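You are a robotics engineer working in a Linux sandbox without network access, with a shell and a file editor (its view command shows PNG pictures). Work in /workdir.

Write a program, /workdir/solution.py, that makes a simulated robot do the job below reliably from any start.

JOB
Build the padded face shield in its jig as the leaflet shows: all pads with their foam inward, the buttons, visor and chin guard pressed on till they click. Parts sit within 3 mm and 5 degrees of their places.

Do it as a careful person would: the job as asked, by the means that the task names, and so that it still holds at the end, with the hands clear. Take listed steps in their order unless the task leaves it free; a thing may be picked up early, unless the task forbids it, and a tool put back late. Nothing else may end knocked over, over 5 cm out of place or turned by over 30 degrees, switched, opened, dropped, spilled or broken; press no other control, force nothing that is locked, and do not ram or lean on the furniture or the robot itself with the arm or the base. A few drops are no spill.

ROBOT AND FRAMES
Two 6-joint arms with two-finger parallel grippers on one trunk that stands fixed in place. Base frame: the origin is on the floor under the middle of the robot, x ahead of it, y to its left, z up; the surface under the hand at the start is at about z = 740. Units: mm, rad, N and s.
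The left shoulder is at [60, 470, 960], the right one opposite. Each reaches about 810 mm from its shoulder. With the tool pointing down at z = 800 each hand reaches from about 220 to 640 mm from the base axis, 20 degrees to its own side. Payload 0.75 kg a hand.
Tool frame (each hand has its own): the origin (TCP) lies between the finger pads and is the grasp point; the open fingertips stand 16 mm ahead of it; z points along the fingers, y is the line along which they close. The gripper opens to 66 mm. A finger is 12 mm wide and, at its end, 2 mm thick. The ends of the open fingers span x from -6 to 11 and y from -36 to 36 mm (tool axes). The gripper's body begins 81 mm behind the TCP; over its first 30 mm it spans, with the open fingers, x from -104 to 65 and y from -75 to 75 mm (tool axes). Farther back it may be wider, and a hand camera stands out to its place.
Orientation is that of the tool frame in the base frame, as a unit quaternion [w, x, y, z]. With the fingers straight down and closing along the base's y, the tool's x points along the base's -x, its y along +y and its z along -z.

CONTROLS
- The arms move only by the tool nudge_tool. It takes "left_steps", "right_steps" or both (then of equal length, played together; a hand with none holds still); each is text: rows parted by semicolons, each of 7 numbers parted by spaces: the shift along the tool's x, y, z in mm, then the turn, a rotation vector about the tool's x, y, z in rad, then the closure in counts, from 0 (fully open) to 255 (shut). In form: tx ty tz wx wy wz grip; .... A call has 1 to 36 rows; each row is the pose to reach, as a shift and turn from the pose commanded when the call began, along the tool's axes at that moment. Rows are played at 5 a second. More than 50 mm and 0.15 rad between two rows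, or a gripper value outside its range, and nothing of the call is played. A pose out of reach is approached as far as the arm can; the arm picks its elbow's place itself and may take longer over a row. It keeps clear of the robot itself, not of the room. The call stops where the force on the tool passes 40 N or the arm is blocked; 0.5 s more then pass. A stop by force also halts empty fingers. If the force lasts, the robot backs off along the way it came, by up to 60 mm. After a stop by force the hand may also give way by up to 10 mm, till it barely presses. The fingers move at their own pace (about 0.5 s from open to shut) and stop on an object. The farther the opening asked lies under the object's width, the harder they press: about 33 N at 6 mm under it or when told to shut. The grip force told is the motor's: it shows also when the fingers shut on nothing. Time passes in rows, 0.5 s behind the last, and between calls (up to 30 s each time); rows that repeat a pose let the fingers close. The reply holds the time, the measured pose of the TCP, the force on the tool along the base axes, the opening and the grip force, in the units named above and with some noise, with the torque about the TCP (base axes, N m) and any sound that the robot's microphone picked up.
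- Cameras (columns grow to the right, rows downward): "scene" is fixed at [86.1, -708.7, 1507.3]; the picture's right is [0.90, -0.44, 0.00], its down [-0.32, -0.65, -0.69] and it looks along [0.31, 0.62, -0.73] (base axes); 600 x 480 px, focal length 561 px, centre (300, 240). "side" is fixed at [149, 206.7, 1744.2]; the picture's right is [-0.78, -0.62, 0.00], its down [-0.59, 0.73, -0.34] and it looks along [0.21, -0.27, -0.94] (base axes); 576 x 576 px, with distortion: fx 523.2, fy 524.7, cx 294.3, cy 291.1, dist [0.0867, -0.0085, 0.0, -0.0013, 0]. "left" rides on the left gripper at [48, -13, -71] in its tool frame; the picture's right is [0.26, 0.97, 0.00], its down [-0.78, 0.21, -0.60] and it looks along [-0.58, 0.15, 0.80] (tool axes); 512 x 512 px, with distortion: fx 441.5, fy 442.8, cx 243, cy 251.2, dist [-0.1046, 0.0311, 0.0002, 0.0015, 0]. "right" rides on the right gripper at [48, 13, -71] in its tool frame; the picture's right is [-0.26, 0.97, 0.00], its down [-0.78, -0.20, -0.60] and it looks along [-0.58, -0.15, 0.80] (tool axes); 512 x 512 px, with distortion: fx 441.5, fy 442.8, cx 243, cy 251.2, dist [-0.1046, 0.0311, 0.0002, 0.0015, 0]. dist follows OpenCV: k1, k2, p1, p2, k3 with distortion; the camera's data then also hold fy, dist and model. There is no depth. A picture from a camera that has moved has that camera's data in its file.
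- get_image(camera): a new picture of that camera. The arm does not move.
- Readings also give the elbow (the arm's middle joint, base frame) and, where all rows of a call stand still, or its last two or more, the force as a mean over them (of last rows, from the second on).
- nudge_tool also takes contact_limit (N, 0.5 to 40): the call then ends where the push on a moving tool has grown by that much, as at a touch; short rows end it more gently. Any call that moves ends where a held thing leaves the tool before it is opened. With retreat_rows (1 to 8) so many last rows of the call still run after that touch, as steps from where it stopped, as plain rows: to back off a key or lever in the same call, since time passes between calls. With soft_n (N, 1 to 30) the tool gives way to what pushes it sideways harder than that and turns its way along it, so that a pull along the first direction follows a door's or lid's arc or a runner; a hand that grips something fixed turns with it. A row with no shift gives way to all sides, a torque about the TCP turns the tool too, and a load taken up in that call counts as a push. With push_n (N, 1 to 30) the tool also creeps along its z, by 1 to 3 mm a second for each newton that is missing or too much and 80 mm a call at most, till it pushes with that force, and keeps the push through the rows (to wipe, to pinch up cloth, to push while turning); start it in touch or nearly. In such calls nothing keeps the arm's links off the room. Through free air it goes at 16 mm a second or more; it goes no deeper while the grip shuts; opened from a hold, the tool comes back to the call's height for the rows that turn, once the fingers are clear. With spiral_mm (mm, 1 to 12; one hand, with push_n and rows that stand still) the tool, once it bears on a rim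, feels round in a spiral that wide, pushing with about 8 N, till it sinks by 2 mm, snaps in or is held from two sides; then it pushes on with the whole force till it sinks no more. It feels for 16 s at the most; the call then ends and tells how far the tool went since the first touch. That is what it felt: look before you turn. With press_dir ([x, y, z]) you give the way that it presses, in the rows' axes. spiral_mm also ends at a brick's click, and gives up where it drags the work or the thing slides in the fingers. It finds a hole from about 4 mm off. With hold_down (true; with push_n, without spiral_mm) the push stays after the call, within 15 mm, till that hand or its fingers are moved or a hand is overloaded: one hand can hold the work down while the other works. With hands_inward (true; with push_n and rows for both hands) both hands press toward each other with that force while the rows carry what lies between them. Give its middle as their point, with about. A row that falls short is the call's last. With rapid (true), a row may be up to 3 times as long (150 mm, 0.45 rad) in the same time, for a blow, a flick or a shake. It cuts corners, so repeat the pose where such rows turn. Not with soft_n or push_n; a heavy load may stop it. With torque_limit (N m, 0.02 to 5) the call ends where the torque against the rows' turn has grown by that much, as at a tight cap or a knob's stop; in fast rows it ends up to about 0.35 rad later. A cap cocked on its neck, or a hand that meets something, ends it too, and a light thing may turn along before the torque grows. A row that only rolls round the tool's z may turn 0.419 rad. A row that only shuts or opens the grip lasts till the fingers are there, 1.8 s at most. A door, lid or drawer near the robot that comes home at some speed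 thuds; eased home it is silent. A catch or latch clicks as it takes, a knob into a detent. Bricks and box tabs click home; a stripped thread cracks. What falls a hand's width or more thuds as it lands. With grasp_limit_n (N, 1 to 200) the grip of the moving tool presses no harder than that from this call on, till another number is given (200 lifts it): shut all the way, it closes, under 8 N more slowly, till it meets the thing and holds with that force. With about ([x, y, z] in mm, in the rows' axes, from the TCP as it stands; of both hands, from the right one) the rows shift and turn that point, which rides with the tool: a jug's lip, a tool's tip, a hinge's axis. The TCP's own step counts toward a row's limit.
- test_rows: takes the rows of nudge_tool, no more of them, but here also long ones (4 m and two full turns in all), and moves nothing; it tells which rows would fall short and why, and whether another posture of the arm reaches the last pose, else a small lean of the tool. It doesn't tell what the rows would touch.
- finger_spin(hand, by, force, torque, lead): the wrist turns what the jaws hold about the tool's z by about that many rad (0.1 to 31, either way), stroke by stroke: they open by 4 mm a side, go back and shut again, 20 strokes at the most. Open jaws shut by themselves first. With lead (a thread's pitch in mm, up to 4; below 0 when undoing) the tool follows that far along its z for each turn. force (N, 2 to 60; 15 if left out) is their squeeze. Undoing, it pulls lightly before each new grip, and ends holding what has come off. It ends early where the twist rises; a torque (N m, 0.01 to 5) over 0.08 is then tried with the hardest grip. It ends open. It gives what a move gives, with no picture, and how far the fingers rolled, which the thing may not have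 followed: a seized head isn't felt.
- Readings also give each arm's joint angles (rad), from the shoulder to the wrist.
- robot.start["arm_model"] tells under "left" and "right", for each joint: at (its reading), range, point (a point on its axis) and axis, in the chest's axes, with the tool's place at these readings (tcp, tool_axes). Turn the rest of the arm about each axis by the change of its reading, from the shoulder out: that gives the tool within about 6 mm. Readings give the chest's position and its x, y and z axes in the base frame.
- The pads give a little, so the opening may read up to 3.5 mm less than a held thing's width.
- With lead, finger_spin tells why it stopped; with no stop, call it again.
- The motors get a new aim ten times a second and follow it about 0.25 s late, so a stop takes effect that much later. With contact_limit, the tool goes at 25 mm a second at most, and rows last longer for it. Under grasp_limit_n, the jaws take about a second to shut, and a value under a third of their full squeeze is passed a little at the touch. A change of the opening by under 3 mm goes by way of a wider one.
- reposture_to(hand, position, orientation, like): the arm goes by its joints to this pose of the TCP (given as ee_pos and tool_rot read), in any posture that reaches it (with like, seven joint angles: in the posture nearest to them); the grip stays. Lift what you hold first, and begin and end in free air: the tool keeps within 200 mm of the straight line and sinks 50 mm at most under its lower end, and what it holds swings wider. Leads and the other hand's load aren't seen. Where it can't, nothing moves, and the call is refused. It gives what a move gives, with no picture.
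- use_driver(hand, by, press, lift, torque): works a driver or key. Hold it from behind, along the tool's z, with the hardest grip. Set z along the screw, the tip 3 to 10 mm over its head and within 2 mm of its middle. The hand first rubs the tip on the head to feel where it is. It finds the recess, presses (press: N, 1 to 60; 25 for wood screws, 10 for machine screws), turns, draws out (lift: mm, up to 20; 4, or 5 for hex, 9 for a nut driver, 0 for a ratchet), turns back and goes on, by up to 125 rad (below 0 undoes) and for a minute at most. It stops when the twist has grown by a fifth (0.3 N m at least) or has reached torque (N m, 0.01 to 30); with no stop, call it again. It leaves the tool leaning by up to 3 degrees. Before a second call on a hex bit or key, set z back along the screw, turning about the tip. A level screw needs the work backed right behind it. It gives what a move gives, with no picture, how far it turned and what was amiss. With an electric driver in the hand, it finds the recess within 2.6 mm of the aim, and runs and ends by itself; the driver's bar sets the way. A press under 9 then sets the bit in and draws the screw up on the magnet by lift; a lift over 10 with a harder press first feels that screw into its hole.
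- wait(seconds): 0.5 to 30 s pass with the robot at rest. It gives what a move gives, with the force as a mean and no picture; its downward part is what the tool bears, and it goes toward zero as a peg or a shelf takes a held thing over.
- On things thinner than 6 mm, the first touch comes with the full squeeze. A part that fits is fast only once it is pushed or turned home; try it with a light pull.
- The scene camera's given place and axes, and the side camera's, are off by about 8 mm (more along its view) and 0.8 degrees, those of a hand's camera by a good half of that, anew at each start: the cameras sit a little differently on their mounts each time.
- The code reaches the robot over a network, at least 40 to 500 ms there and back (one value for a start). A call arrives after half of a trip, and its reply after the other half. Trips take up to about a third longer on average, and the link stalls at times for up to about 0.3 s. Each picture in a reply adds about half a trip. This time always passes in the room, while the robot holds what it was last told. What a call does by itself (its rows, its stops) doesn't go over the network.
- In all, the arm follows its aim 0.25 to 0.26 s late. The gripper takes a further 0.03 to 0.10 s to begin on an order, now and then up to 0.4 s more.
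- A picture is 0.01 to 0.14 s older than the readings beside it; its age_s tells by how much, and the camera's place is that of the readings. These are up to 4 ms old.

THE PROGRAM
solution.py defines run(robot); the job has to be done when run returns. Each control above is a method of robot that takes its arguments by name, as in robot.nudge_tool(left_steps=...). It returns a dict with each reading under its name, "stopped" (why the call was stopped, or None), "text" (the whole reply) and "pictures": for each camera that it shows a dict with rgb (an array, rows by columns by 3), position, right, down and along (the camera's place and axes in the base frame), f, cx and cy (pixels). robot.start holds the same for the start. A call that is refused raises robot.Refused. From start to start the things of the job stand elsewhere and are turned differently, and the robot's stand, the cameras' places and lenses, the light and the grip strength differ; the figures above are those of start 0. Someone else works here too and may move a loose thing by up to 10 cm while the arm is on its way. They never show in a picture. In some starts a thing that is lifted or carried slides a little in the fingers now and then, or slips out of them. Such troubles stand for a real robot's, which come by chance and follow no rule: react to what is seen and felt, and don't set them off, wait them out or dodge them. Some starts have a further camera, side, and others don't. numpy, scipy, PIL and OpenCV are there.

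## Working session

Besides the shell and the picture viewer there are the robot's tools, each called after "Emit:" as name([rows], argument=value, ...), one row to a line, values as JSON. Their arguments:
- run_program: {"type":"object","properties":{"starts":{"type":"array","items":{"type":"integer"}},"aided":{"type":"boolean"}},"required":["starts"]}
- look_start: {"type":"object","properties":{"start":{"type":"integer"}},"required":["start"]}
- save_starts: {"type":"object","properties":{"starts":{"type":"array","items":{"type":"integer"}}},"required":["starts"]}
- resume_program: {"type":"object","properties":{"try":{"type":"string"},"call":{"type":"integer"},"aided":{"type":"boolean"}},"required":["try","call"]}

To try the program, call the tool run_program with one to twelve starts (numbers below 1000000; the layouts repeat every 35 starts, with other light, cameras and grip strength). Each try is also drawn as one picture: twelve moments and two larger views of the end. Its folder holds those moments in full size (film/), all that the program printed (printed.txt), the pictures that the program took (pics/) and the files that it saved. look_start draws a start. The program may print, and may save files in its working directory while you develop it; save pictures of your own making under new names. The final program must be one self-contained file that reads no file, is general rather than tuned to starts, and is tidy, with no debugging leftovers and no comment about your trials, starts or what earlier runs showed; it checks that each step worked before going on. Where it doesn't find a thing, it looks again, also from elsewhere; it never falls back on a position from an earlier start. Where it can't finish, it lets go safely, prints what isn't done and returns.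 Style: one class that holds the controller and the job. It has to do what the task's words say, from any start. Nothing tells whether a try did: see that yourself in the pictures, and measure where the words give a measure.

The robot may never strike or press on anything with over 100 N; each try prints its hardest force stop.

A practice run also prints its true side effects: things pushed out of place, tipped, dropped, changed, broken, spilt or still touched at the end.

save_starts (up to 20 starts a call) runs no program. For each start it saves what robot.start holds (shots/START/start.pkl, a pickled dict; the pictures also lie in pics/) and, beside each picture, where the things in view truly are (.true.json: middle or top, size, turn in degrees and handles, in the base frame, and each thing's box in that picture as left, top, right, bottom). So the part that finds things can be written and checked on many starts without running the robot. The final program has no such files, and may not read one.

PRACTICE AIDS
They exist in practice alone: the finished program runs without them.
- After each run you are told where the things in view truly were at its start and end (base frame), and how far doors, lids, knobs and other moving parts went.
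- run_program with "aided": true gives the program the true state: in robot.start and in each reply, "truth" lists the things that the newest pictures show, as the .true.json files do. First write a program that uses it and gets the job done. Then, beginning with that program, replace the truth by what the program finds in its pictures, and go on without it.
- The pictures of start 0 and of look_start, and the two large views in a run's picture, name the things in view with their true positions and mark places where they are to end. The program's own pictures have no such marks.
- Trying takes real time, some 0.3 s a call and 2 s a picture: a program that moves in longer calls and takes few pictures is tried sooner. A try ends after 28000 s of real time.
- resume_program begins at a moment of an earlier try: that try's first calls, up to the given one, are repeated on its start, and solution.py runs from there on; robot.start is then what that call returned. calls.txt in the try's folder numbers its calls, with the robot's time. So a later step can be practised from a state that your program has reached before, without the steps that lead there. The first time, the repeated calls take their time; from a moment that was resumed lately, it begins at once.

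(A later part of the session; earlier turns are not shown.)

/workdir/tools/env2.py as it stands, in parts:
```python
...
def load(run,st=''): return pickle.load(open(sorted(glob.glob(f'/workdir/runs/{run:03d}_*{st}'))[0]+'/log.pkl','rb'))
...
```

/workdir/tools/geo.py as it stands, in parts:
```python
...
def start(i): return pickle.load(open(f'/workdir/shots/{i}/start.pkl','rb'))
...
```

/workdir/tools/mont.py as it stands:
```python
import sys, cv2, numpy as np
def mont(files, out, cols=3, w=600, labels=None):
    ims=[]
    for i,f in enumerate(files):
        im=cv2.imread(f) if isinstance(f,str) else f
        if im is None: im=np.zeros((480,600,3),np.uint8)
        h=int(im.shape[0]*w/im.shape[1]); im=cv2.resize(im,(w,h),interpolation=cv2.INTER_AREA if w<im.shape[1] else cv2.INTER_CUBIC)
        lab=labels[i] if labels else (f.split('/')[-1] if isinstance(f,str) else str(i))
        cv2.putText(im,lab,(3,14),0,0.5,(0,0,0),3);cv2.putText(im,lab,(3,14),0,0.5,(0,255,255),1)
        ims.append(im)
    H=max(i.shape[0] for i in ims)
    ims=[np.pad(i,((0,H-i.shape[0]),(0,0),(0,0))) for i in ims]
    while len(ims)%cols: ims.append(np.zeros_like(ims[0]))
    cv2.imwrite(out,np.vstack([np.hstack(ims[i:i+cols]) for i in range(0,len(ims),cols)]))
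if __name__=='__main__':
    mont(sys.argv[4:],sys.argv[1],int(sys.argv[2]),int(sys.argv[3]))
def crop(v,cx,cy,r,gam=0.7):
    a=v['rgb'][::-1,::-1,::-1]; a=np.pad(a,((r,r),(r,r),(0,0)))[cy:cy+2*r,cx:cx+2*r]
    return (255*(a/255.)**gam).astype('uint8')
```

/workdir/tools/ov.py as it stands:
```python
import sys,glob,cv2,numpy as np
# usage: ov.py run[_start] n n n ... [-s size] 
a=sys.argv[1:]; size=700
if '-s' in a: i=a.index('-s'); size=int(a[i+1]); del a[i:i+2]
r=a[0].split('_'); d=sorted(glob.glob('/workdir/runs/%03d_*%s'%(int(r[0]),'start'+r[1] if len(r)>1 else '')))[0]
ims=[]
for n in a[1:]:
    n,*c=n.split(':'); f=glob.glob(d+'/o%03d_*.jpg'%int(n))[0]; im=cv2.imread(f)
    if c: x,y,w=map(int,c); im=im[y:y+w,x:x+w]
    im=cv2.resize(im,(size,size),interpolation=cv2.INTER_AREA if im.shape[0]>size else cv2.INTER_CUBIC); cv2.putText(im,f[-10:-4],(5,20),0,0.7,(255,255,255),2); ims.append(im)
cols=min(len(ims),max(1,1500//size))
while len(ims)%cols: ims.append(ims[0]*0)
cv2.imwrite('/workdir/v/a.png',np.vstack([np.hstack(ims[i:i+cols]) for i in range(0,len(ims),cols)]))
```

```bash
cd /workdir; awk '/=====/{n++} n>=5&&n<=10' runs/016_start2/printed.txt | cut -c1-130 | grep -v "^     [a-z ]* ok .*surprise 1\?[0-9]\.[0-9] " | grep -v "jig \|settle"
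```

```text
===== wide pad left cost inf call 192
stopover 5.0785341005626705 (262.6 -95.6 740.0 | 0.0 -0.0 yaw 150.0)
 pic o047_r #195 (392.4 -260.6 802.1 | -0.3 0.2 yaw -77.8) gap 29.9
 pic o048_r #204 (392.1 -265.2 759.2 | 0.6 0.3 yaw -77.7) gap 29.9
off [ 0.07 -0.12  0.83] [-0.74 -0.49  0.24] gap 17.1
 pic o049_r #207 (395.1 -264.1 797.7 | 0.5 0.4 yaw -77.9) gap 17.1
     wide pad BAD share 0.48 n 78 surprise 0.5 [0.01 0.21 0.22] [ 0.4  -0.16 -0.56]
 pic o050_r #210 (262.9 -98.7 784.6 | 0.3 0.1 yaw 150.5) gap 17.1
     wide pad BAD share 0.49 n 79 surprise 0.5 [-0.13  0.29 -0.  ] [ 0.51  0.45 -0.41]
 pic o051_r #217 (265.2 -98.6 795.4 | 0.3 0.3 yaw 149.9) gap 27.3
 pic o052_l #221 (250.6 -94.7 797.4 | 0.1 -20.8 yaw -30.4) gap 29.9
 pic o053_l #230 (255.3 -95.8 782.4 | -1.3 -21.2 yaw -30.0) gap 29.9
     wide pad ok  share 0.56 n 115 surprise 27.0 [-1.79  0.73  0.15] [ 0.6  -0.12 -0.13]
off [  7.98   0.64 -21.07] [2.15 0.4  0.24] gap 0.0
 pic o054_l #233 (255.4 -95.1 823.3 | -1.2 -21.3 yaw -29.3) gap 0.0
     wide pad BAD share 0.24 n 23 surprise 11.5 [ 0.92 -0.69 -0.52] [-0.87 -1.92  3.36]
 pic o055_l #238 (533.5 39.3 826.0 | 0.3 -22.2 yaw -89.3) gap 0.0
     wide pad BAD share 0.00 n 0 surprise 0.0 [-0.01 -0.    0.01] [0. 0. 0.]
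 pic o056_l #242 (533.0 36.9 811.4 | 0.1 -21.6 yaw -90.1) gap 0.0
     wide pad BAD share 0.15 n 12 surprise 1.5 [-0.05 -0.25 -0.11] [1.2  0.57 0.13]
 pic o057_l #246 (533.0 36.7 804.4 | 0.0 -21.6 yaw -90.1) gap 0.0
     wide pad BAD share 0.15 n 12 surprise 3.4 [-0.54  1.09 -0.16] [ 1.5   1.35 -0.27]
     frame ok  share 0.61 n 105 surprise 22.4 [-1.05 -0.81 -0.15] [ 0.04 -0.02  0.02]
      entry (0.9 -0.8 13.7 | 0.3 -0.2 yaw -0.2) F [ 3.3 -1.3  1.9] gap 0.0
      h 12.0 (1.5 0.4 13.7 | 0.6 -0.4 yaw -0.1) F [-14.4  10.6   2. ] gap 0.0
      h 9.6 (-0.7 0.4 9.7 | 0.7 0.2 yaw -0.1) F [-17.7  13.4   2.6] gap 0.0
      h 7.2 (-1.4 -1.0 7.5 | 0.3 0.3 yaw -0.4) F [-15.1  10.8   1.8] gap 0.0
      h 4.8 (0.8 0.3 3.8 | 0.7 -0.2 yaw 0.0) F [0.5 0.2 1.1] gap 0.0
      h 2.4 (-0.4 -0.2 3.3 | 0.7 -0.1 yaw -0.3) F [-18.3  12.8   2.1] gap 0.0
      h 0.0 (0.1 0.5 0.8 | 0.8 -0.2 yaw -0.3) F [ 7.1 -4.5  2. ] gap 0.0
 pic o058_l #253 (533.0 36.7 791.7 | 0.5 -21.5 yaw -90.0) gap 0.0
     wide pad BAD share 0.09 n 7 surprise 1.0 [ 0.06 -0.46 -0.06] [0.65 0.52 0.19]
      F 4 (1.6 3.6 -4.8 | 1.3 -0.6 yaw -0.7) F [ 3.5 -2.7  2. ] gap 0.0
      F 8 (6.4 5.1 -12.3 | 1.4 -1.6 yaw -0.8) F [0.2 0.9 1.9] gap 0.0
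      F 12 (9.9 7.7 -19.2 | 2.0 -2.6 yaw -0.9) F [-5.4  3.7  3.6] gap 0.0
 pic o059_l #257 (526.9 44.7 771.9 | 1.6 -19.1 yaw -90.2) gap 0.0
      relieved (12.8 10.6 -27.5 | 2.7 -2.8 yaw -0.6) F [ 14.  -10.2  -4. ] gap 0.0
 pic o060_l #260 (522.9 45.4 765.1 | 2.4 -19.1 yaw -89.9) gap 9.9
     frame ok  share 0.71 n 70 surprise 36.9 [ 0.66  0.67 -0.84] [ 0.16  0.45 -0.16]
      open (12.8 10.6 -27.5 | 2.7 -2.8 yaw -0.6) F [ 15.7 -12.3  -4.6] gap 9.9
 pic o061_l #262 (524.1 47.2 797.0 | 2.0 -19.2 yaw -89.6) gap 9.9
      end (12.8 10.6 -27.5 | 2.7 -2.8 yaw -0.6) F [10.1 -6.9 -6.5] gap 9.9
===== wide pad right cost 7.547655796554201 call 263
 pic o062_r #266 (433.5 -353.9 800.2 | -0.0 42.1 yaw 85.1) gap 48.1
 pic o063_r #272 (436.5 -353.7 762.0 | 0.0 42.2 yaw 85.1) gap 48.1
off [ 0.11  0.83 -0.39] [-0.18 -0.16  0.01] gap 34.8
 pic o064_r #275 (441.1 -352.1 798.7 | 0.5 42.3 yaw 85.1) gap 34.8
     wide pad BAD share 0.48 n 61 surprise 0.6 [ 0.01 -0.24  0.53] [-0.17 -0.14 -0.16]
 pic o065_r #278 (508.4 70.5 807.2 | -0.4 42.2 yaw -134.6) gap 34.8
 pic o066_r #281 (506.7 69.4 790.4 | -0.6 43.5 yaw -134.2) gap 34.8
 pic o067_r #286 (506.0 69.9 783.6 | -0.6 42.6 yaw -134.0) gap 34.8
      entry (0.0 -0.1 14.6 | -0.1 -0.1 yaw 0.3) F [-7.6 -8.9  4.4] gap 34.8
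      h 12.0 (0.1 -0.3 13.4 | -0.1 -0.2 yaw 0.1) F [-7.6 -9.7  5.4] gap 34.8
      h 9.6 (0.4 -0.2 10.7 | -0.1 -0.5 yaw -0.1) F [-6.3 -8.8  4.6] gap 34.8
      h 7.2 (0.3 -0.6 6.6 | -0.0 -0.2 yaw 0.3) F [ -7.3 -10.    3.7] gap 34.8
      h 4.8 (-0.6 -0.4 6.4 | 0.0 0.1 yaw 0.1) F [-5.3 -8.5  4.6] gap 34.8
      h 2.4 (0.3 1.1 0.8 | 0.5 -0.4 yaw -0.0) F [-11.8 -15.    4.9] gap 34.8
      h 0.0 (1.3 -0.7 1.0 | 0.1 0.0 yaw 0.3) F [-10.4 -12.3   7. ] gap 34.8
 pic o068_r #293 (506.0 71.3 770.6 | -0.6 42.4 yaw -133.9) gap 34.8
     wide pad BAD share 0.47 n 60 surprise 1.6 [-0.05  0.01  0.08] [-0.2  -0.02  0.04]
      F 4 (0.5 -0.6 0.8 | 0.4 0.0 yaw 0.2) F [-4.4 -4.6  9.2] gap 34.8
      F 8 (0.9 -1.1 2.1 | 0.4 -0.0 yaw 0.2) F [-5.6 -7.  13.5] gap 34.8
      F 12 (0.7 -0.5 0.7 | 0.7 0.0 yaw 0.2) F [-4.7 -6.1 15.8] gap 34.8
 pic o069_r #297 (506.3 71.0 770.5 | -0.7 41.9 yaw -134.0) gap 34.8
     wide pad BAD share 0.45 n 58 surprise 1.7 [-0.04  0.04  0.09] [-0.25 -0.02  0.04]
      relieved (2.2 -1.2 2.4 | 1.1 -0.0 yaw 0.1) F [-11.5 -14.4   2.5] gap 34.8
 pic o070_r #300 (505.3 72.7 772.2 | -1.0 41.4 yaw -133.6) gap 44.9
     wide pad BAD share 0.42 n 59 surprise 10.2 [-0.99  0.37 -0.48] [-3.45 -0.22  0.2 ]
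      open (2.2 -1.2 2.4 | 1.1 -0.0 yaw 0.1) F [-2.  -2.4 -0.6] gap 44.9
 pic o071_r #302 (504.3 68.4 794.0 | -0.8 41.1 yaw -133.8) gap 44.9
     wide pad BAD share 0.46 n 68 surprise 6.2 [-1.84  0.94  0.31] [-1.38 -0.85  0.89]
      end (2.2 -1.2 2.4 | 1.1 -0.0 yaw 0.1) F [13.9 17.8 -8.2] gap 44.9
===== wide pad right cost 2.5091235635195113 call 302
 pic o072_r #306 (319.7 -199.8 800.5 | 0.2 21.0 yaw 104.8) gap 29.9
 pic o073_r #315 (321.4 -199.1 761.5 | -0.0 21.4 yaw 105.3) gap 29.9
off [-0.58 -0.31  0.52] [ 0.16 -0.7  -0.26] gap 17.4
 pic o074_r #318 (320.7 -198.8 800.2 | -0.4 21.2 yaw 105.5) gap 17.4
 pic o075_r #321 (513.0 -16.4 808.8 | -0.5 21.4 yaw -134.6) gap 17.4
     wide pad BAD share 0.43 n 56 surprise 6.0 [-0.96  1.52 -1.09] [-1.01  1.11  0.33]
     chin guard ok  share 1.00 n 40 surprise 23.9 [0.53 0.29 2.24] [ 0.2  -0.68  0.2 ]
 pic o076_r #326 (513.6 -19.4 789.4 | -0.7 21.9 yaw -134.9) gap 17.4
     wide pad BAD share 0.41 n 14 surprise 14.8 [-0.73  1.27 -2.55] [-0.65  2.39  1.75]
 pic o077_r #335 (514.6 -17.1 785.7 | -0.4 21.5 yaw -134.9) gap 17.4
     wide pad BAD share 0.19 n 5 surprise 3.3 [-0.01  0.92 -1.58] [-0.4  -0.19 -0.14]
      entry (1.3 0.2 15.9 | -0.3 0.7 yaw -0.2) F [-14.6 -12.8   2.2] gap 17.4
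      h 12.0 (1.3 0.2 14.8 | -0.3 0.7 yaw -0.2) F [-10.2  -9.8   3.3] gap 17.4
      h 9.6 (-0.6 0.3 8.3 | -0.3 1.2 yaw -0.1) F [-5.9 -5.3  3.5] gap 17.4
      h 7.2 (-0.6 0.3 8.3 | -0.3 1.2 yaw -0.1) F [-3.7 -3.1  3. ] gap 17.4
      h 4.8 (0.2 0.1 7.2 | -0.4 1.2 yaw -0.1) F [-13.5 -12.8   4.5] gap 17.4
      h 2.4 (1.5 0.1 5.5 | -0.4 0.9 yaw -0.1) F [-10.2 -10.2   8.2] gap 17.4
      h 0.0 (3.4 0.4 5.6 | -0.6 0.4 yaw 0.0) F [-3.5 -3.3  9.8] gap 17.4
 pic o078_r #342 (515.3 -15.3 775.3 | -0.8 21.8 yaw -134.6) gap 17.4
      F 4 (3.7 -0.4 6.1 | -0.9 0.5 yaw 0.0) F [-5.1 -5.  14.1] gap 17.4
      F 8 (4.4 0.5 6.8 | -1.0 0.4 yaw 0.1) F [ 3.1  3.6 15.5] gap 17.4
      F 12 (4.2 0.5 6.7 | -1.1 0.4 yaw 0.3) F [-1.9 -1.5 17.7] gap 17.4
 pic o079_r #346 (515.7 -14.5 776.3 | -1.3 21.7 yaw -134.2) gap 17.4
      relieved (4.0 -0.2 6.3 | -1.0 0.7 yaw 0.3) F [-8.  -8.2 -0.9] gap 17.4
 pic o080_r #349 (516.3 -14.8 776.3 | -1.1 21.5 yaw -134.3) gap 27.3
      open (3.9 0.2 6.6 | -2.3 0.3 yaw -0.2) F [-4.  -2.6  0.1] gap 27.3
 pic o081_r #351 (513.4 -17.8 797.5 | -1.2 20.2 yaw -134.2) gap 27.3
     frame ok  share 0.74 n 95 surprise 20.2 [ 0.07 -0.12 -0.9 ] [-0.08  0.19  0.18]
     wide pad BAD share 0.48 n 15 surprise 4.8 [-0.    1.26 -1.77] [-0.46 -0.25 -0.2 ]
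      end (3.8 0.2 6.8 | -2.4 0.2 yaw -0.3) F [ 8.5  8.9 -6.2] gap 27.3
===== wide pad right cost 1.7821097492975637 call 351
 pic o082_r #354 (551.5 -310.0 797.0 | -0.2 -6.6 yaw -153.3) gap 30.2
 pic o083_r #362 (548.4 -310.2 759.0 | 0.3 -8.0 yaw -154.2) gap 30.2
off [ 2.3  -0.61  2.19] [-0.34  0.74  0.03] gap 17.1
 pic o084_r #365 (549.4 -311.0 796.1 | 0.4 -7.7 yaw -154.2) gap 17.1
 pic o085_r #368 (361.0 28.3 809.2 | 0.4 -7.7 yaw 90.2) gap 17.1
 pic o086_r #373 (361.2 27.3 790.2 | -0.1 -7.7 yaw 90.0) gap 17.1
 pic o087_r #379 (361.7 27.3 782.5 | 0.2 -7.9 yaw 90.1) gap 17.1
      entry (0.2 0.9 11.9 | 0.1 0.2 yaw 0.1) F [2.5 3.1 2.1] gap 17.1
      h 12.0 (1.3 0.2 9.9 | -0.0 0.1 yaw -0.3) F [4.5 6.8 1.5] gap 17.1
      h 9.6 (-0.1 -1.2 10.1 | -0.3 0.5 yaw 0.2) F [-4.7 -5.7  2.3] gap 17.1
      h 7.2 (-0.9 0.7 9.1 | 0.2 0.8 yaw -0.1) F [2.8 3.9 1.5] gap 17.1
      h 4.8 (-0.7 0.6 6.7 | 0.2 0.8 yaw -0.1) F [-3.7 -5.5  3.5] gap 17.1
      h 2.4 (0.9 -0.4 2.5 | -0.0 0.4 yaw -0.1) F [-3.1 -5.7  3.7] gap 17.1
      h 0.0 (0.7 -0.3 2.0 | -0.0 0.4 yaw -0.1) F [ -8.9 -13.7   6.8] gap 17.1
 pic o088_r #386 (361.1 26.3 772.5 | 0.0 -8.0 yaw 89.8) gap 17.1
      F 4 (-1.4 0.6 2.2 | 0.3 0.5 yaw -0.1) F [ -8.5 -13.5  10.1] gap 17.1
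      F 8 (-1.0 0.3 0.7 | 0.2 0.3 yaw -0.1) F [-4.1 -5.6 12.4] gap 17.1
      F 12 (-0.6 0.9 0.6 | 0.3 0.2 yaw -0.2) F [-5.5 -6.  16.8] gap 17.1
 pic o089_r #390 (362.1 27.6 771.1 | 0.3 -7.9 yaw 89.7) gap 17.1
     strap BAD share 0.42 n 50 surprise 30.4 [ 0.4   0.96 -0.69] [0.16 0.2  0.08]
      relieved (-1.7 0.1 1.0 | 0.2 0.3 yaw -0.2) F [6.3 9.6 0.4] gap 17.1
 pic o090_r #393 (361.5 29.0 771.6 | 0.2 -8.2 yaw 89.8) gap 27.3
     strap BAD share 0.58 n 78 surprise 86.4 [ 0.    1.07 -1.35] [-0.03  0.06 -0.02]
      open (-2.2 -0.1 1.3 | -2.7 -0.0 yaw -0.3) F [-0.5  1.1 -0.3] gap 27.3
 pic o091_r #395 (360.4 24.6 793.4 | -0.3 -7.0 yaw 90.0) gap 27.3
     strap BAD share 0.69 n 85 surprise 76.2 [ 0.01  1.36 -1.36] [ 0.17 -0.06 -0.  ]
      end (-2.3 -0.1 1.5 | -2.7 -0.0 yaw -0.3) F [ 1.1  2.7 -7.3] gap 27.3
===== temple pad left cost inf call 395
stopover 2.3816067700792827 (282.4 -29.6 740.0 | 0.0 -0.0 yaw -30.0)
 pic o092_r #399 (419.2 -131.5 800.4 | 0.1 0.1 yaw -133.3) gap 30.2
 pic o093_r #403 (418.2 -130.6 761.0 | 0.4 -0.4 yaw -133.6) gap 30.2
off [-0.54  0.45 -0.71] [-0.01  0.27 -0.47] gap 17.1
 pic o094_r #406 (417.7 -131.3 796.4 | 0.2 -0.6 yaw -133.5) gap 17.1
     wide pad BAD share 0.40 n 44 surprise 1.0 [-0.01 -0.47 -0.46] [-0.09 -0.04 -0.04]
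 pic o095_r #408 (285.9 -26.2 781.4 | -0.0 0.4 yaw 150.3) gap 17.1
 pic o096_r #415 (288.7 -26.9 793.2 | -0.1 0.5 yaw 150.2) gap 27.3
 pic o097_l #418 (282.3 -25.4 801.0 | -0.0 -0.3 yaw 151.3) gap 29.9
     wide pad BAD share 0.50 n 7 surprise 5.6 [ 0.52  0.94 -0.75] [-0.09 -0.02  0.04]
     button ok  share 1.00 n 62 surprise 35.0 [-0.22 -1.68  2.21] [ 0.78 -0.15 -0.22]
 pic o098_l #425 (287.1 -29.9 760.7 | -0.1 0.1 yaw 150.6) gap 29.9
     temple pad BAD share 0.46 n 70 surprise 7.6 [ 0.44  1.21 -0.28] [ 0.01  0.1  -0.33]
off [-1.51 -1.97 -0.71] [ 0.02 -0.1   0.42] gap 17.4
 pic o099_l #428 (288.6 -30.7 800.7 | -0.1 0.3 yaw 150.6) gap 17.4
 pic o100_l #431 (461.0 95.5 803.8 | -1.0 -0.0 yaw -0.4) gap 17.1
 pic o101_l #434 (461.6 97.1 787.8 | -1.0 -0.0 yaw -0.5) gap 17.1
 pic o102_l #437 (461.7 97.1 783.0 | -1.3 0.1 yaw -0.6) gap 17.1
      entry (0.2 0.0 14.9 | -0.2 0.3 yaw -0.2) F [-0.2  1.   3.8] gap 17.1
      h 12.0 (-0.2 0.4 12.1 | -0.1 0.4 yaw -0.2) F [-0.7  1.   4.9] gap 17.1
      h 9.6 (1.1 -0.9 7.2 | -0.5 0.0 yaw 0.2) F [-8.9  8.2  3.4] gap 17.1
      h 7.2 (-0.8 0.9 7.2 | -0.0 0.5 yaw -0.3) F [0.9 0.5 3.7] gap 17.1
      h 4.8 (-0.4 0.4 5.6 | -0.1 0.4 yaw 0.0) F [-5.8  5.9  3.4] gap 17.1
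      h 2.4 (-0.4 0.4 4.5 | -0.1 0.4 yaw 0.1) F [-0.8 -0.4  5. ] gap 17.1
      h 0.0 (-0.3 0.3 1.2 | -0.1 0.4 yaw 0.1) F [ 2.4 -1.2  8.8] gap 17.1
 pic o103_l #444 (462.0 96.6 769.4 | -1.3 0.0 yaw -0.3) gap 17.1
     strap ok  share 0.94 n 80 surprise 37.1 [-0.08  0.9  -0.32] [-0.01 -0.02 -0.21]
     button ok  share 1.00 n 65 surprise 28.1 [ 0.63 -0.18  0.2 ] [-0.4   0.06  0.42]
      F 4 (0.0 1.6 1.2 | -0.0 0.5 yaw -0.1) F [-8.   6.3  8.8] gap 17.1
      F 8 (0.3 0.8 0.4 | -0.3 0.3 yaw 0.1) F [-7.7  7.6 13. ] gap 17.1
      F 12 (0.4 0.7 0.2 | -0.3 0.4 yaw 0.3) F [ 7.7 -7.  17. ] gap 17.1
 pic o104_l #448 (461.3 96.1 768.4 | -1.4 0.0 yaw -0.1) gap 17.1
     frame ok  share 0.70 n 101 surprise 22.2 [-0.1  -0.88  0.48] [-0.13 -0.13  0.11]
     strap ok  share 0.93 n 74 surprise 21.1 [-0.05  0.6  -0.21] [-0.02  0.01 -0.13]
      relieved (-0.2 0.5 0.6 | -0.4 0.3 yaw 0.3) F [-7.5  7.2 -0.9] gap 17.1
 pic o105_l #451 (461.8 96.4 768.3 | -1.5 0.1 yaw -0.1) gap 27.3
     strap ok  share 0.89 n 80 surprise 22.4 [-0.01  0.45 -0.33] [ 0.06 -0.03 -0.09]
     wide pad BAD share 0.38 n 8 surprise 6.5 [0.39 0.09 0.08] [-0.01  0.1   0.05]
      open (0.4 -0.2 -0.1 | -2.9 -0.4 yaw 0.2) F [ 1.2 -1.6  0.5] gap 27.3
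 pic o106_l #453 (458.9 100.5 793.4 | -2.3 0.9 yaw 0.1) gap 27.3
     strap ok  share 0.95 n 92 surprise 32.9 [-0.22  0.76  0.09] [ 0.06  0.03 -0.22]
      end (0.2 -0.2 -0.1 | -3.0 -0.4 yaw 0.1) F [ 1.3 -1.9 -7.1] gap 27.3
===== temple pad right cost 1.4384851338193179 call 453
 pic o107_r #457 (356.5 -355.9 799.0 | 0.1 -13.8 yaw -127.0) gap 30.2
 pic o108_r #462 (354.9 -355.4 759.3 | 0.5 -14.2 yaw -126.0) gap 30.2
off [ 0.27  0.97 -0.24] [-0.44  0.25 -0.32] gap 17.4
 pic o109_r #465 (358.1 -353.5 799.2 | 0.1 -14.0 yaw -126.2) gap 17.4
 pic o110_r #468 (461.5 -37.2 802.6 | 0.4 -14.4 yaw 0.2) gap 17.4
     wide pad ok  share 0.55 n 48 surprise 25.2 [ 0.81 -0.72 -0.85] [ 0.1  -0.61  0.09]
 pic o111_r #473 (460.0 -39.3 785.0 | 0.7 -14.3 yaw -0.1) gap 17.4
     wide pad BAD share 0.47 n 34 surprise 14.4 [ 0.23 -0.44 -0.51] [ 0.21 -0.23 -0.  ]
 pic o112_r #482 (459.3 -38.1 779.2 | 0.4 -14.0 yaw 0.4) gap 17.4
     wide pad BAD share 0.42 n 24 surprise 19.4 [ 0.17 -0.5  -0.67] [ 0.3  -0.15 -0.06]
      entry (-0.9 -0.3 10.6 | -0.6 0.3 yaw 0.3) F [5.  6.6 1.2] gap 17.4
      h 12.0 (1.9 -0.4 11.4 | -0.4 -0.5 yaw -0.2) F [4.9 6.8 2.1] gap 17.4
      h 9.6 (-0.7 0.3 9.7 | -0.3 0.1 yaw 0.2) F [0.4 1.1 2.3] gap 17.4
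      h 7.2 (-0.6 -0.3 8.6 | -0.3 0.1 yaw -0.2) F [-5.5 -6.5  3.3] gap 17.4
      h 4.8 (-0.6 -0.7 4.1 | -0.5 0.1 yaw -0.1) F [-10.1 -10.6   3.4] gap 17.4
      h 2.4 (0.3 -0.0 3.0 | -0.5 -0.4 yaw -0.1) F [-7.6 -9.1  3.7] gap 17.4
      h 0.0 (1.7 2.2 3.3 | 0.0 -0.7 yaw 0.2) F [-1.1 -2.4  5.4] gap 17.4
 pic o113_r #489 (462.3 -35.5 771.7 | -0.0 -14.8 yaw 0.3) gap 17.4
     frame BAD share 0.53 n 87 surprise 42.1 [0.56 1.99 1.45] [ 0.09 -0.21  0.18]
     wide pad BAD share 0.45 n 27 surprise 13.3 [ 1.11 -0.52  0.2 ] [ 0.1  -0.31  0.14]
      F 4 (1.6 -0.0 0.5 | -0.2 -0.7 yaw 0.3) F [ -9.2 -11.1   6.6] gap 17.4
      F 8 (2.3 -0.8 0.2 | -0.3 -0.6 yaw 0.4) F [ -9.5 -12.2  11.1] gap 17.4
      F 12 (1.7 -0.4 0.0 | -0.2 -0.5 yaw 0.3) F [ 2.7  2.2 14.7] gap 17.4
 pic o114_r #493 (462.4 -38.1 768.4 | 0.2 -14.6 yaw 0.4) gap 17.4
     frame ok  share 0.62 n 98 surprise 24.1 [ 0.95 -0.36  0.39] [ 0.14 -0.26  0.13]
     wide pad BAD share 0.27 n 14 surprise 5.4 [ 0.43 -0.2  -0.02] [-0.07 -0.24  0.01]
      relieved (0.7 -0.0 -0.1 | -0.4 -0.2 yaw 0.1) F [ 0.4 -0.2  2. ] gap 17.4
 pic o115_r #496 (462.1 -36.8 768.5 | 0.1 -14.5 yaw 0.3) gap 27.3
     wide pad BAD share 0.24 n 14 surprise 1.2 [ 0.22 -0.04 -0.03] [-0.02 -0.15  0.  ]
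      open (0.5 -0.3 -0.6 | -3.3 0.8 yaw 0.2) F [0.  0.2 0. ] gap 27.3
 pic o116_r #498 (459.3 -38.9 793.4 | 0.7 -13.7 yaw 0.2) gap 27.3
     wide pad BAD share 0.08 n 2 surprise 0.5 [ 0.03 -0.06  0.13] [ 0.   -0.04  0.  ]
     wide pad BAD share 0.50 n 38 surprise 14.1 [-0.06 -0.42 -0.46] [ 0.22 -0.06 -0.01]
      end (0.5 -0.4 -0.6 | -3.6 1.0 yaw 0.3) F [ 1.6  1.5 -7.9] gap 27.3
```

```bash
cd /workdir; awk '/=====/{n++} n>=11' runs/016_start2/printed.txt | cut -c1-130 | grep -v "jig \|pad \|button\|strap" | head -90; sed -n '/o052_l/,/o053_l/p' runs/016_start2/printed.txt; rm -f v/a.png; python3 tools/ov.py 16 118 119 120 122 123 126 127 128 129 130 131 132 -s 370
```

```text
===== visor right cost 4.73632175934832 call 498
 pic o117_r #502 (670.8 -325.4 936.9 | -0.5 34.6 yaw -134.8) gap 22.3
     visor ok  share 0.64 n 60 surprise 1.4 [-0.54 -0.48 -1.24] [-0.13  0.18  0.32]
   settle 3 calls, left 0.87 [-0.34 -0.21  1.93]
   settle 1 calls, left 0.81 [ 0.07 -0.35 -2.58]
   settle 2 calls, left 1.37 [ 1.27 -0.12  1.39]
 pic o118_r #509 (671.1 -323.6 897.0 | -0.7 35.7 yaw -134.4) gap 22.3
     visor BAD share 0.48 n 46 surprise 7.3 [-0.25  2.81  0.15] [0.34 0.34 0.62]
off [-1.29 -0.82 -0.71] [ 0.7  -0.72 -0.15] gap 0.3
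 pic o119_r #512 (671.1 -322.4 933.3 | -0.5 35.9 yaw -134.1) gap 0.3
     visor ok  share 0.52 n 33 surprise 3.0 [-3.36  2.02  0.36] [ 0.82  1.65 -0.67]
 pic o120_r #514 (522.5 -46.1 948.5 | -1.6 36.8 yaw -139.6) gap 0.3
     visor BAD share 0.33 n 21 surprise 0.1 [-0.09 -0.17 -0.05] [-0.02  0.11 -0.12]
   settle 2 calls, left 1.39 [-0.65 -1.03 -2.26]
   settle 2 calls, left 1.07 [0.68 0.81 0.54]
 pic o121_r #519 (524.5 -45.4 930.1 | -1.9 36.7 yaw -139.5) gap 0.3
     visor BAD share 0.36 n 23 surprise 0.0 [ 0.12 -0.01  0.06] [ 0.02 -0.   -0.08]
   settle 8 calls, left 1.48 [ 1.12  0.03 -3.63]
 pic o122_r #528 (525.7 -45.6 921.7 | -1.9 36.4 yaw -139.3) gap 0.3
     visor BAD share 0.42 n 27 surprise 0.0 [-0.17 -0.23 -0.13] [-0.07  0.09 -0.04]
      entry (1.2 0.2 13.2 | -0.4 0.2 yaw 0.2) F [1.  1.4 3.1] gap 0.3
      h 14.5 (0.3 1.1 13.3 | -0.3 0.3 yaw 0.2) F [-1.5 -1.   0.3] gap 0.3
      h 12.1 (-0.6 0.8 12.3 | -0.3 0.4 yaw 0.3) F [2.2 2.9 1.9] gap 0.3
      h 9.7 (0.4 -0.1 11.1 | -0.2 0.6 yaw -0.4) F [-4.5 -4.5  1. ] gap 0.3
      h 7.2 (-1.8 -1.4 5.9 | -0.5 0.5 yaw 0.2) F [1.2 1.5 3.6] gap 0.3
      h 4.8 (1.3 0.2 6.7 | -0.1 0.1 yaw -0.1) F [-2.3 -1.7  4.1] gap 0.3
      h 2.4 (3.9 2.0 8.0 | 0.2 -0.5 yaw 0.1) F [1.2 1.9 8.2] gap 0.3
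      h 0.0 (3.8 4.7 8.1 | 0.9 -0.5 yaw -0.1) F [ 4.6  4.2 11.5] gap 0.3
 pic o123_r #536 (526.1 -44.3 914.5 | -1.4 37.7 yaw -140.0) gap 0.3
     visor BAD share 0.28 n 23 surprise 7.6 [-5.79 -5.39 -4.07] [-2.08  2.39 -0.03]
      F 4 (3.5 4.6 8.2 | 0.9 -0.5 yaw -0.1) F [ 8.1  7.6 13.1] gap 0.3
      F 8 (3.0 3.0 7.3 | 0.8 -0.3 yaw -0.3) F [ 1.8  0.3 14.5] gap 0.3
      F 12 (-0.3 1.4 6.3 | 0.4 0.2 yaw -0.1) F [-2.3 -2.1 18.8] gap 0.3
      F 16 (-1.2 0.3 5.8 | 0.2 0.4 yaw -0.1) F [-2.2 -3.2 23.1] gap 0.3
      F 20 (-2.6 -0.6 4.9 | 0.1 0.7 yaw -0.1) F [ 1.7  1.1 27.5] gap 0.3
      F 24 (-6.5 -2.5 2.4 | -0.4 1.3 yaw -0.1) F [-1.3  0.  30.5] gap 0.6
      F 28 (-8.9 -4.3 0.1 | -0.8 1.6 yaw -0.1) F [ 6.5  6.5 35.3] gap 0.3
 pic o124_r #544 (519.1 -48.7 909.9 | -1.4 35.1 yaw -140.0) gap 0.3
     visor BAD share 0.48 n 30 surprise 0.3 [ 0.15 -0.4  -0.16] [-0.15  0.   -0.06]
      relieved (-11.5 -3.9 -0.2 | -1.2 1.4 yaw 0.4) F [1.3 1.8 1.8] gap 0.3
 pic o125_r #547 (517.2 -47.3 910.8 | -1.2 35.0 yaw -139.9) gap 8.7
     visor BAD share 0.40 n 24 surprise 49.1 [-2.57 -2.28 -6.95] [ 0.51 -4.69  1.22]
      open (-11.5 -3.9 -0.2 | -1.2 1.4 yaw 0.4) F [-1.3 -1.2 -1.5] gap 8.7
 pic o126_r #549 (516.9 -48.5 930.3 | -1.4 33.8 yaw -139.9) gap 8.7
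     visor ok  share 0.56 n 54 surprise 3.8 [1.35 0.03 1.88] [-1.13 -0.62  0.16]
      end (-11.0 -4.0 0.8 | -2.4 1.0 yaw 0.7) F [ 1.5  2.1 -6.3] gap 8.7
===== chin guard right cost 6.139744874795368 call 549
 pic o127_r #552 (616.7 -88.2 798.3 | -0.1 42.3 yaw -137.9) gap 22.6
     chin guard ok  share 0.86 n 153 surprise 0.8 [-0.34  0.24 -0.1 ] [-0.16  0.19  0.18]
   settle 3 calls, left 0.73 [ 0.3   0.13 -2.42]
   settle 2 calls, left 0.95 [0.64 0.65 0.28]
   settle 1 calls, left 0.92 [0.06 0.31 3.25]
 pic o128_r #559 (615.8 -85.8 763.0 | 0.0 41.1 yaw -137.8) gap 22.6
     chin guard ok  share 0.89 n 105 surprise 7.7 [-1.12  0.34 -0.94] [-0.1   0.13  0.06]
off [-3.1  -0.85 -2.81] [0.08 0.71 0.02] gap 6.7
 pic o129_r #562 (618.5 -85.5 804.3 | -0.1 41.8 yaw -138.0) gap 6.7
     chin guard ok  share 0.61 n 75 surprise 2.8 [0.1  1.08 0.09] [-0.23 -0.07  0.54]
 pic o130_r #564 (542.8 -6.6 958.5 | 0.0 38.9 yaw -110.7) gap 6.7
     chin guard BAD share 0.49 n 60 surprise 0.6 [ 0.1   0.06 -0.12] [-0.    0.18 -0.05]
     visor BAD share 0.14 n 20 surprise 7.2 [0.24 1.76 2.47] [ 0.35 -0.25  0.17]
   settle 2 calls, left 0.87 [-0.41  0.52  1.53]
   settle 2 calls, left 0.73 [-0.05 -0.06  0.5 ]
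 pic o131_r #569 (544.8 -7.0 945.8 | 0.3 37.5 yaw -111.1) gap 6.7
     chin guard ok  share 0.53 n 64 surprise 2.4 [ 0.21  0.39 -0.16] [-0.58  0.2  -0.03]
     visor BAD share 0.12 n 15 surprise 5.1 [1.86 0.36 1.72] [ 0.06 -0.23  0.01]
   settle 8 calls, left 0.67 [-0.5   0.07  0.23]
 pic o132_r #578 (543.1 -8.1 940.2 | -1.2 40.1 yaw -109.9) gap 6.7
     chin guard BAD share 0.23 n 27 surprise 0.3 [-0.01  0.03 -0.01] [0.05 0.05 0.02]
     visor BAD share 0.07 n 9 surprise 2.5 [-0.3   0.15  0.71] [-0.26 -0.17  0.11]
      entry (-0.6 -0.4 11.1 | -0.1 -1.2 yaw -0.1) F [11.3  9.4 -1.4] gap 6.7
      h 8.0 (-0.2 -0.8 11.3 | -0.0 -1.1 yaw -0.4) F [19.2 14.4  1.1] gap 6.7
      h 6.0 (-0.2 -0.6 11.3 | 0.3 -1.9 yaw -0.1) F [18.8 13.8  3.3] gap 6.7
      h 4.0 (0.7 0.0 9.4 | 0.6 -2.3 yaw -0.2) F [13.8 10.9  3.7] gap 6.7
      h 2.0 (1.1 -1.0 4.3 | 0.8 -1.9 yaw -0.7) F [8.5 5.8 2.4] gap 6.7
      h 0.0 (1.5 -2.2 2.2 | -0.0 -2.4 yaw -0.7) F [13.4  9.8  2.4] gap 6.7
 pic o133_r #584 (544.2 -10.3 931.1 | -2.3 40.6 yaw -109.4) gap 6.7
     chin guard BAD share 0.14 n 17 surprise 1.8 [ 0.09  0.36 -0.02] [ 0.09 -0.01 -0.01]
     visor BAD share 0.19 n 20 surprise 88.8 [0.57 4.38 8.26] [ 1.82  0.34 -0.28]
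      F 4 (0.3 -2.2 -0.7 | -0.3 -2.4 yaw -0.6) F [2.2 3.5 2.4] gap 6.7
      F 8 (-4.1 -2.5 -5.6 | -1.1 -2.0 yaw -0.2) F [4.8 4.9 6.2] gap 6.7
      F 12 (-7.5 -4.5 -13.0 | -1.9 -1.2 yaw 0.2) F [3.3 4.6 5.8] gap 6.7
      F 16 (-10.2 -10.4 -29.9 | -4.1 -0.5 yaw 1.2) F [-3.1 -1.6  2. ] gap 6.7
      F 20 (-10.9 -13.8 -37.4 | -5.1 -0.3 yaw 1.1) F [0.9 1.4 4. ] gap 6.7
      F 24 (-13.6 -14.9 -46.6 | -5.8 0.6 yaw 1.4) F [-3.8 -2.   2.5] gap 6.7
      F 28 (-13.2 -17.8 -51.9 | -6.4 0.8 yaw 1.4) F [0.5 0.7 2.3] gap 6.7
 pic o134_r #592 (532.0 -25.3 882.6 | -1.6 33.5 yaw -108.2) gap 6.7
     chin guard BAD share 0.36 n 21 surprise 0.8 [-0.03 -0.13  0.03] [-0.04  0.17 -0.06]
     visor BAD share 0.17 n 10 surprise 22.7 [ 1.29 -2.5   3.62] [-0.32 -0.07  0.23]
     frame BAD share 0.58 n 11 surprise 2.7 [-1.66 -0.09  0.35] [0.02 0.23 0.19]
      relieved (-13.7 -18.6 -53.9 | -6.8 0.9 yaw 1.6) F [-5.4 -3.1 -1.3] gap 6.7
 pic o052_l #221 (250.6 -94.7 797.4 | 0.1 -20.8 yaw -30.4) gap 29.9
     wide pad ok  share 0.70 n 137 surprise 12.5 [ 1.66 -0.51  0.16] [ 1.19 -0.19  0.59]
   settle 3 calls, left 1.60 [ 1.26 -0.57  2.2 ]
   settle 3 calls, left 4.13 [ 1.25 -1.22 14.79]
   settle 2 calls, left 5.99 [ 1.25 -1.22 22.79]
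 pic o053_l #230 (255.3 -95.8 782.4 | -1.3 -21.2 yaw -30.0) gap 29.9
```

View /workdir/v/a.png

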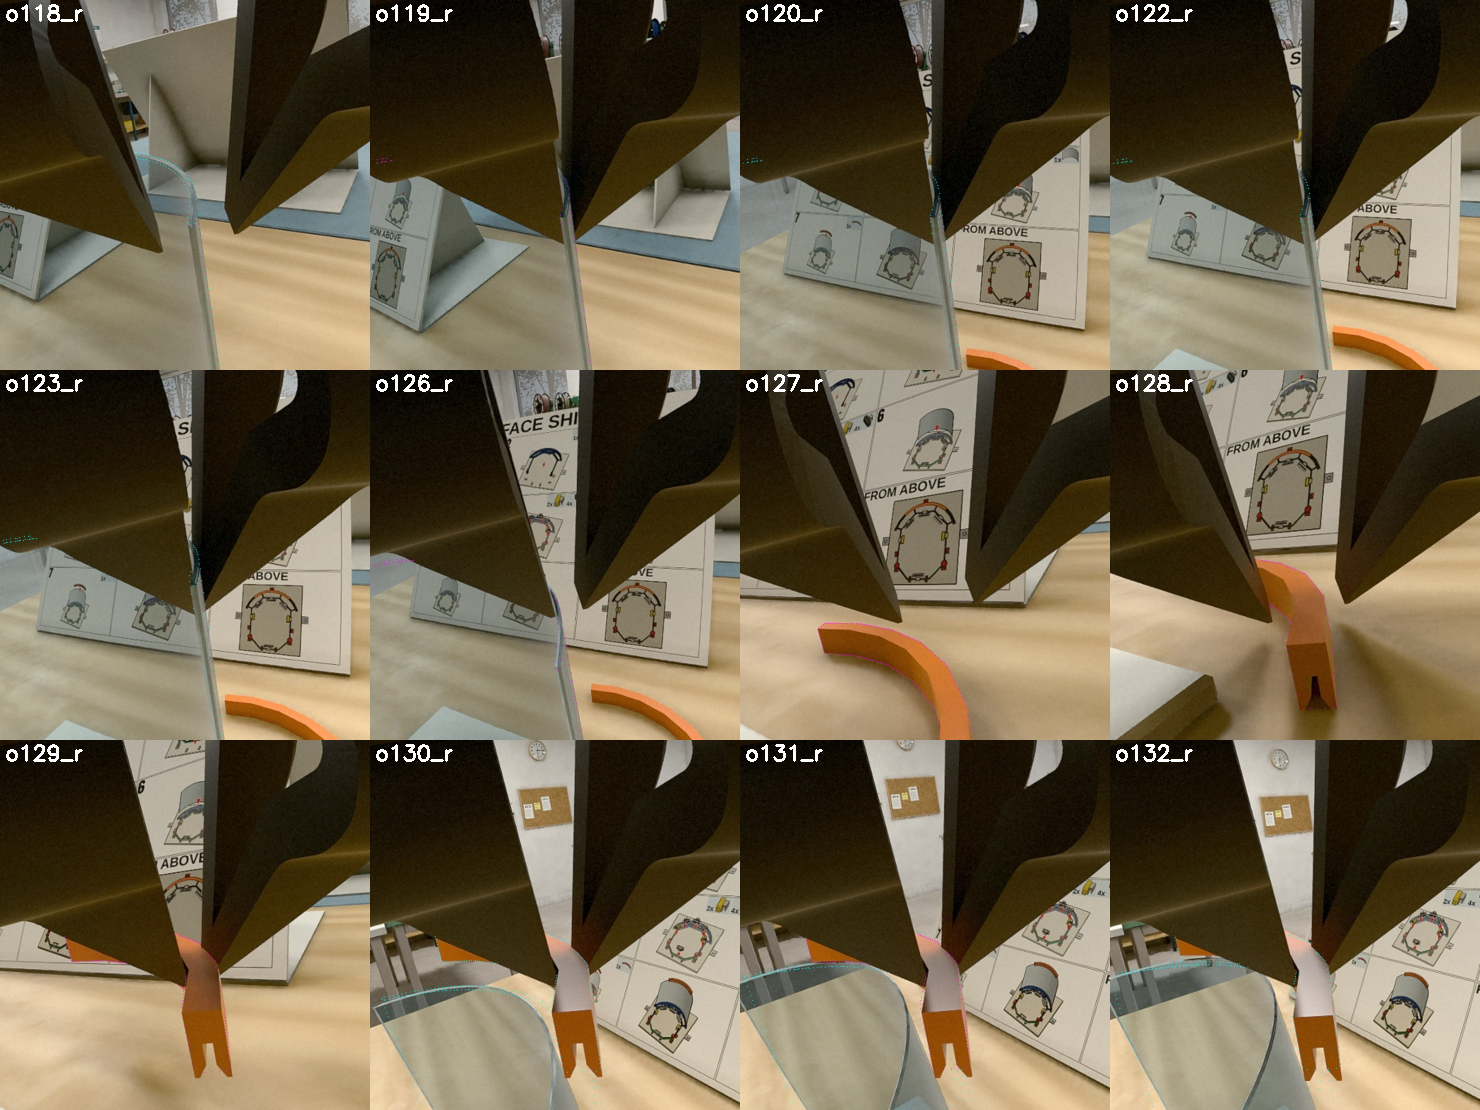

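```bash
cd /workdir; cat > /tmp/f.py <<'E'
exec(open('/workdir/tools/env2.py').read())
L=load(16)
for k,kw,o in L['log'][219:232]:
    print(k,o['left_ee_pos'],o['left_joint angles'],o['left_contact_force'],o['left_elbow'],o['stopped'])
print(L['log'][227][2]['text'])
for s in L['steps']:
    if s[0]=='left' and abs(s[1][0]-L['log'][225][2]['left_joint angles'][0])<0.03: print((s[2]*1000).round(),s[3].round(3),((s[4]-s[3])*1000).round())
import geo
m=geo.start(2)['arm_model']
print([j['range'] for j in m['left']['joints']] if 'joints' in m['left'] else m['left'])
E
python3 /tmp/f.py; python3 -c "
import sys; sys.path.insert(0,'tools'); from mont import mont
import glob; print(sorted(glob.glob('runs/016_start2/film/*')))"; rm -f v/a.png; python3 tools/ov.py 16 49 53 74 75 76 77 78 81 -s 370
```

```text
nudge_tool [249.5, -93.2, 801.1] [1.328, 0.866, 0.0, 1.121, -0.312, 0.913, -2.183] [-3.9, 13.6, 3.3] [124.0, 211.1, 1109.0] None
['runs/016_start2/film/00_0s.png', 'runs/016_start2/film/01_36s.png', 'runs/016_start2/film/02_62s.png', 'runs/016_start2/film/03_96s.png', 'runs/016_start2/film/04_121s.png', 'runs/016_start2/film/05_169s.png', 'runs/016_start2/film/06_209s.png', 'runs/016_start2/film/07_296s.png', 'runs/016_start2/film/08_365s.png', 'runs/016_start2/film/09_506s.png', 'runs/016_start2/film/10_591s.png', 'runs/016_start2/film/11_683s.png']Traceback (most recent call last):
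  File "/tmp/f.py", line 4, in <module>
    print(k,o['left_ee_pos'],o['left_joint angles'],o['left_contact_force'],o['left_elbow'],o['stopped'])
            ~^^^^^^^^^^^^^^^
KeyError: 'left_ee_pos'
```

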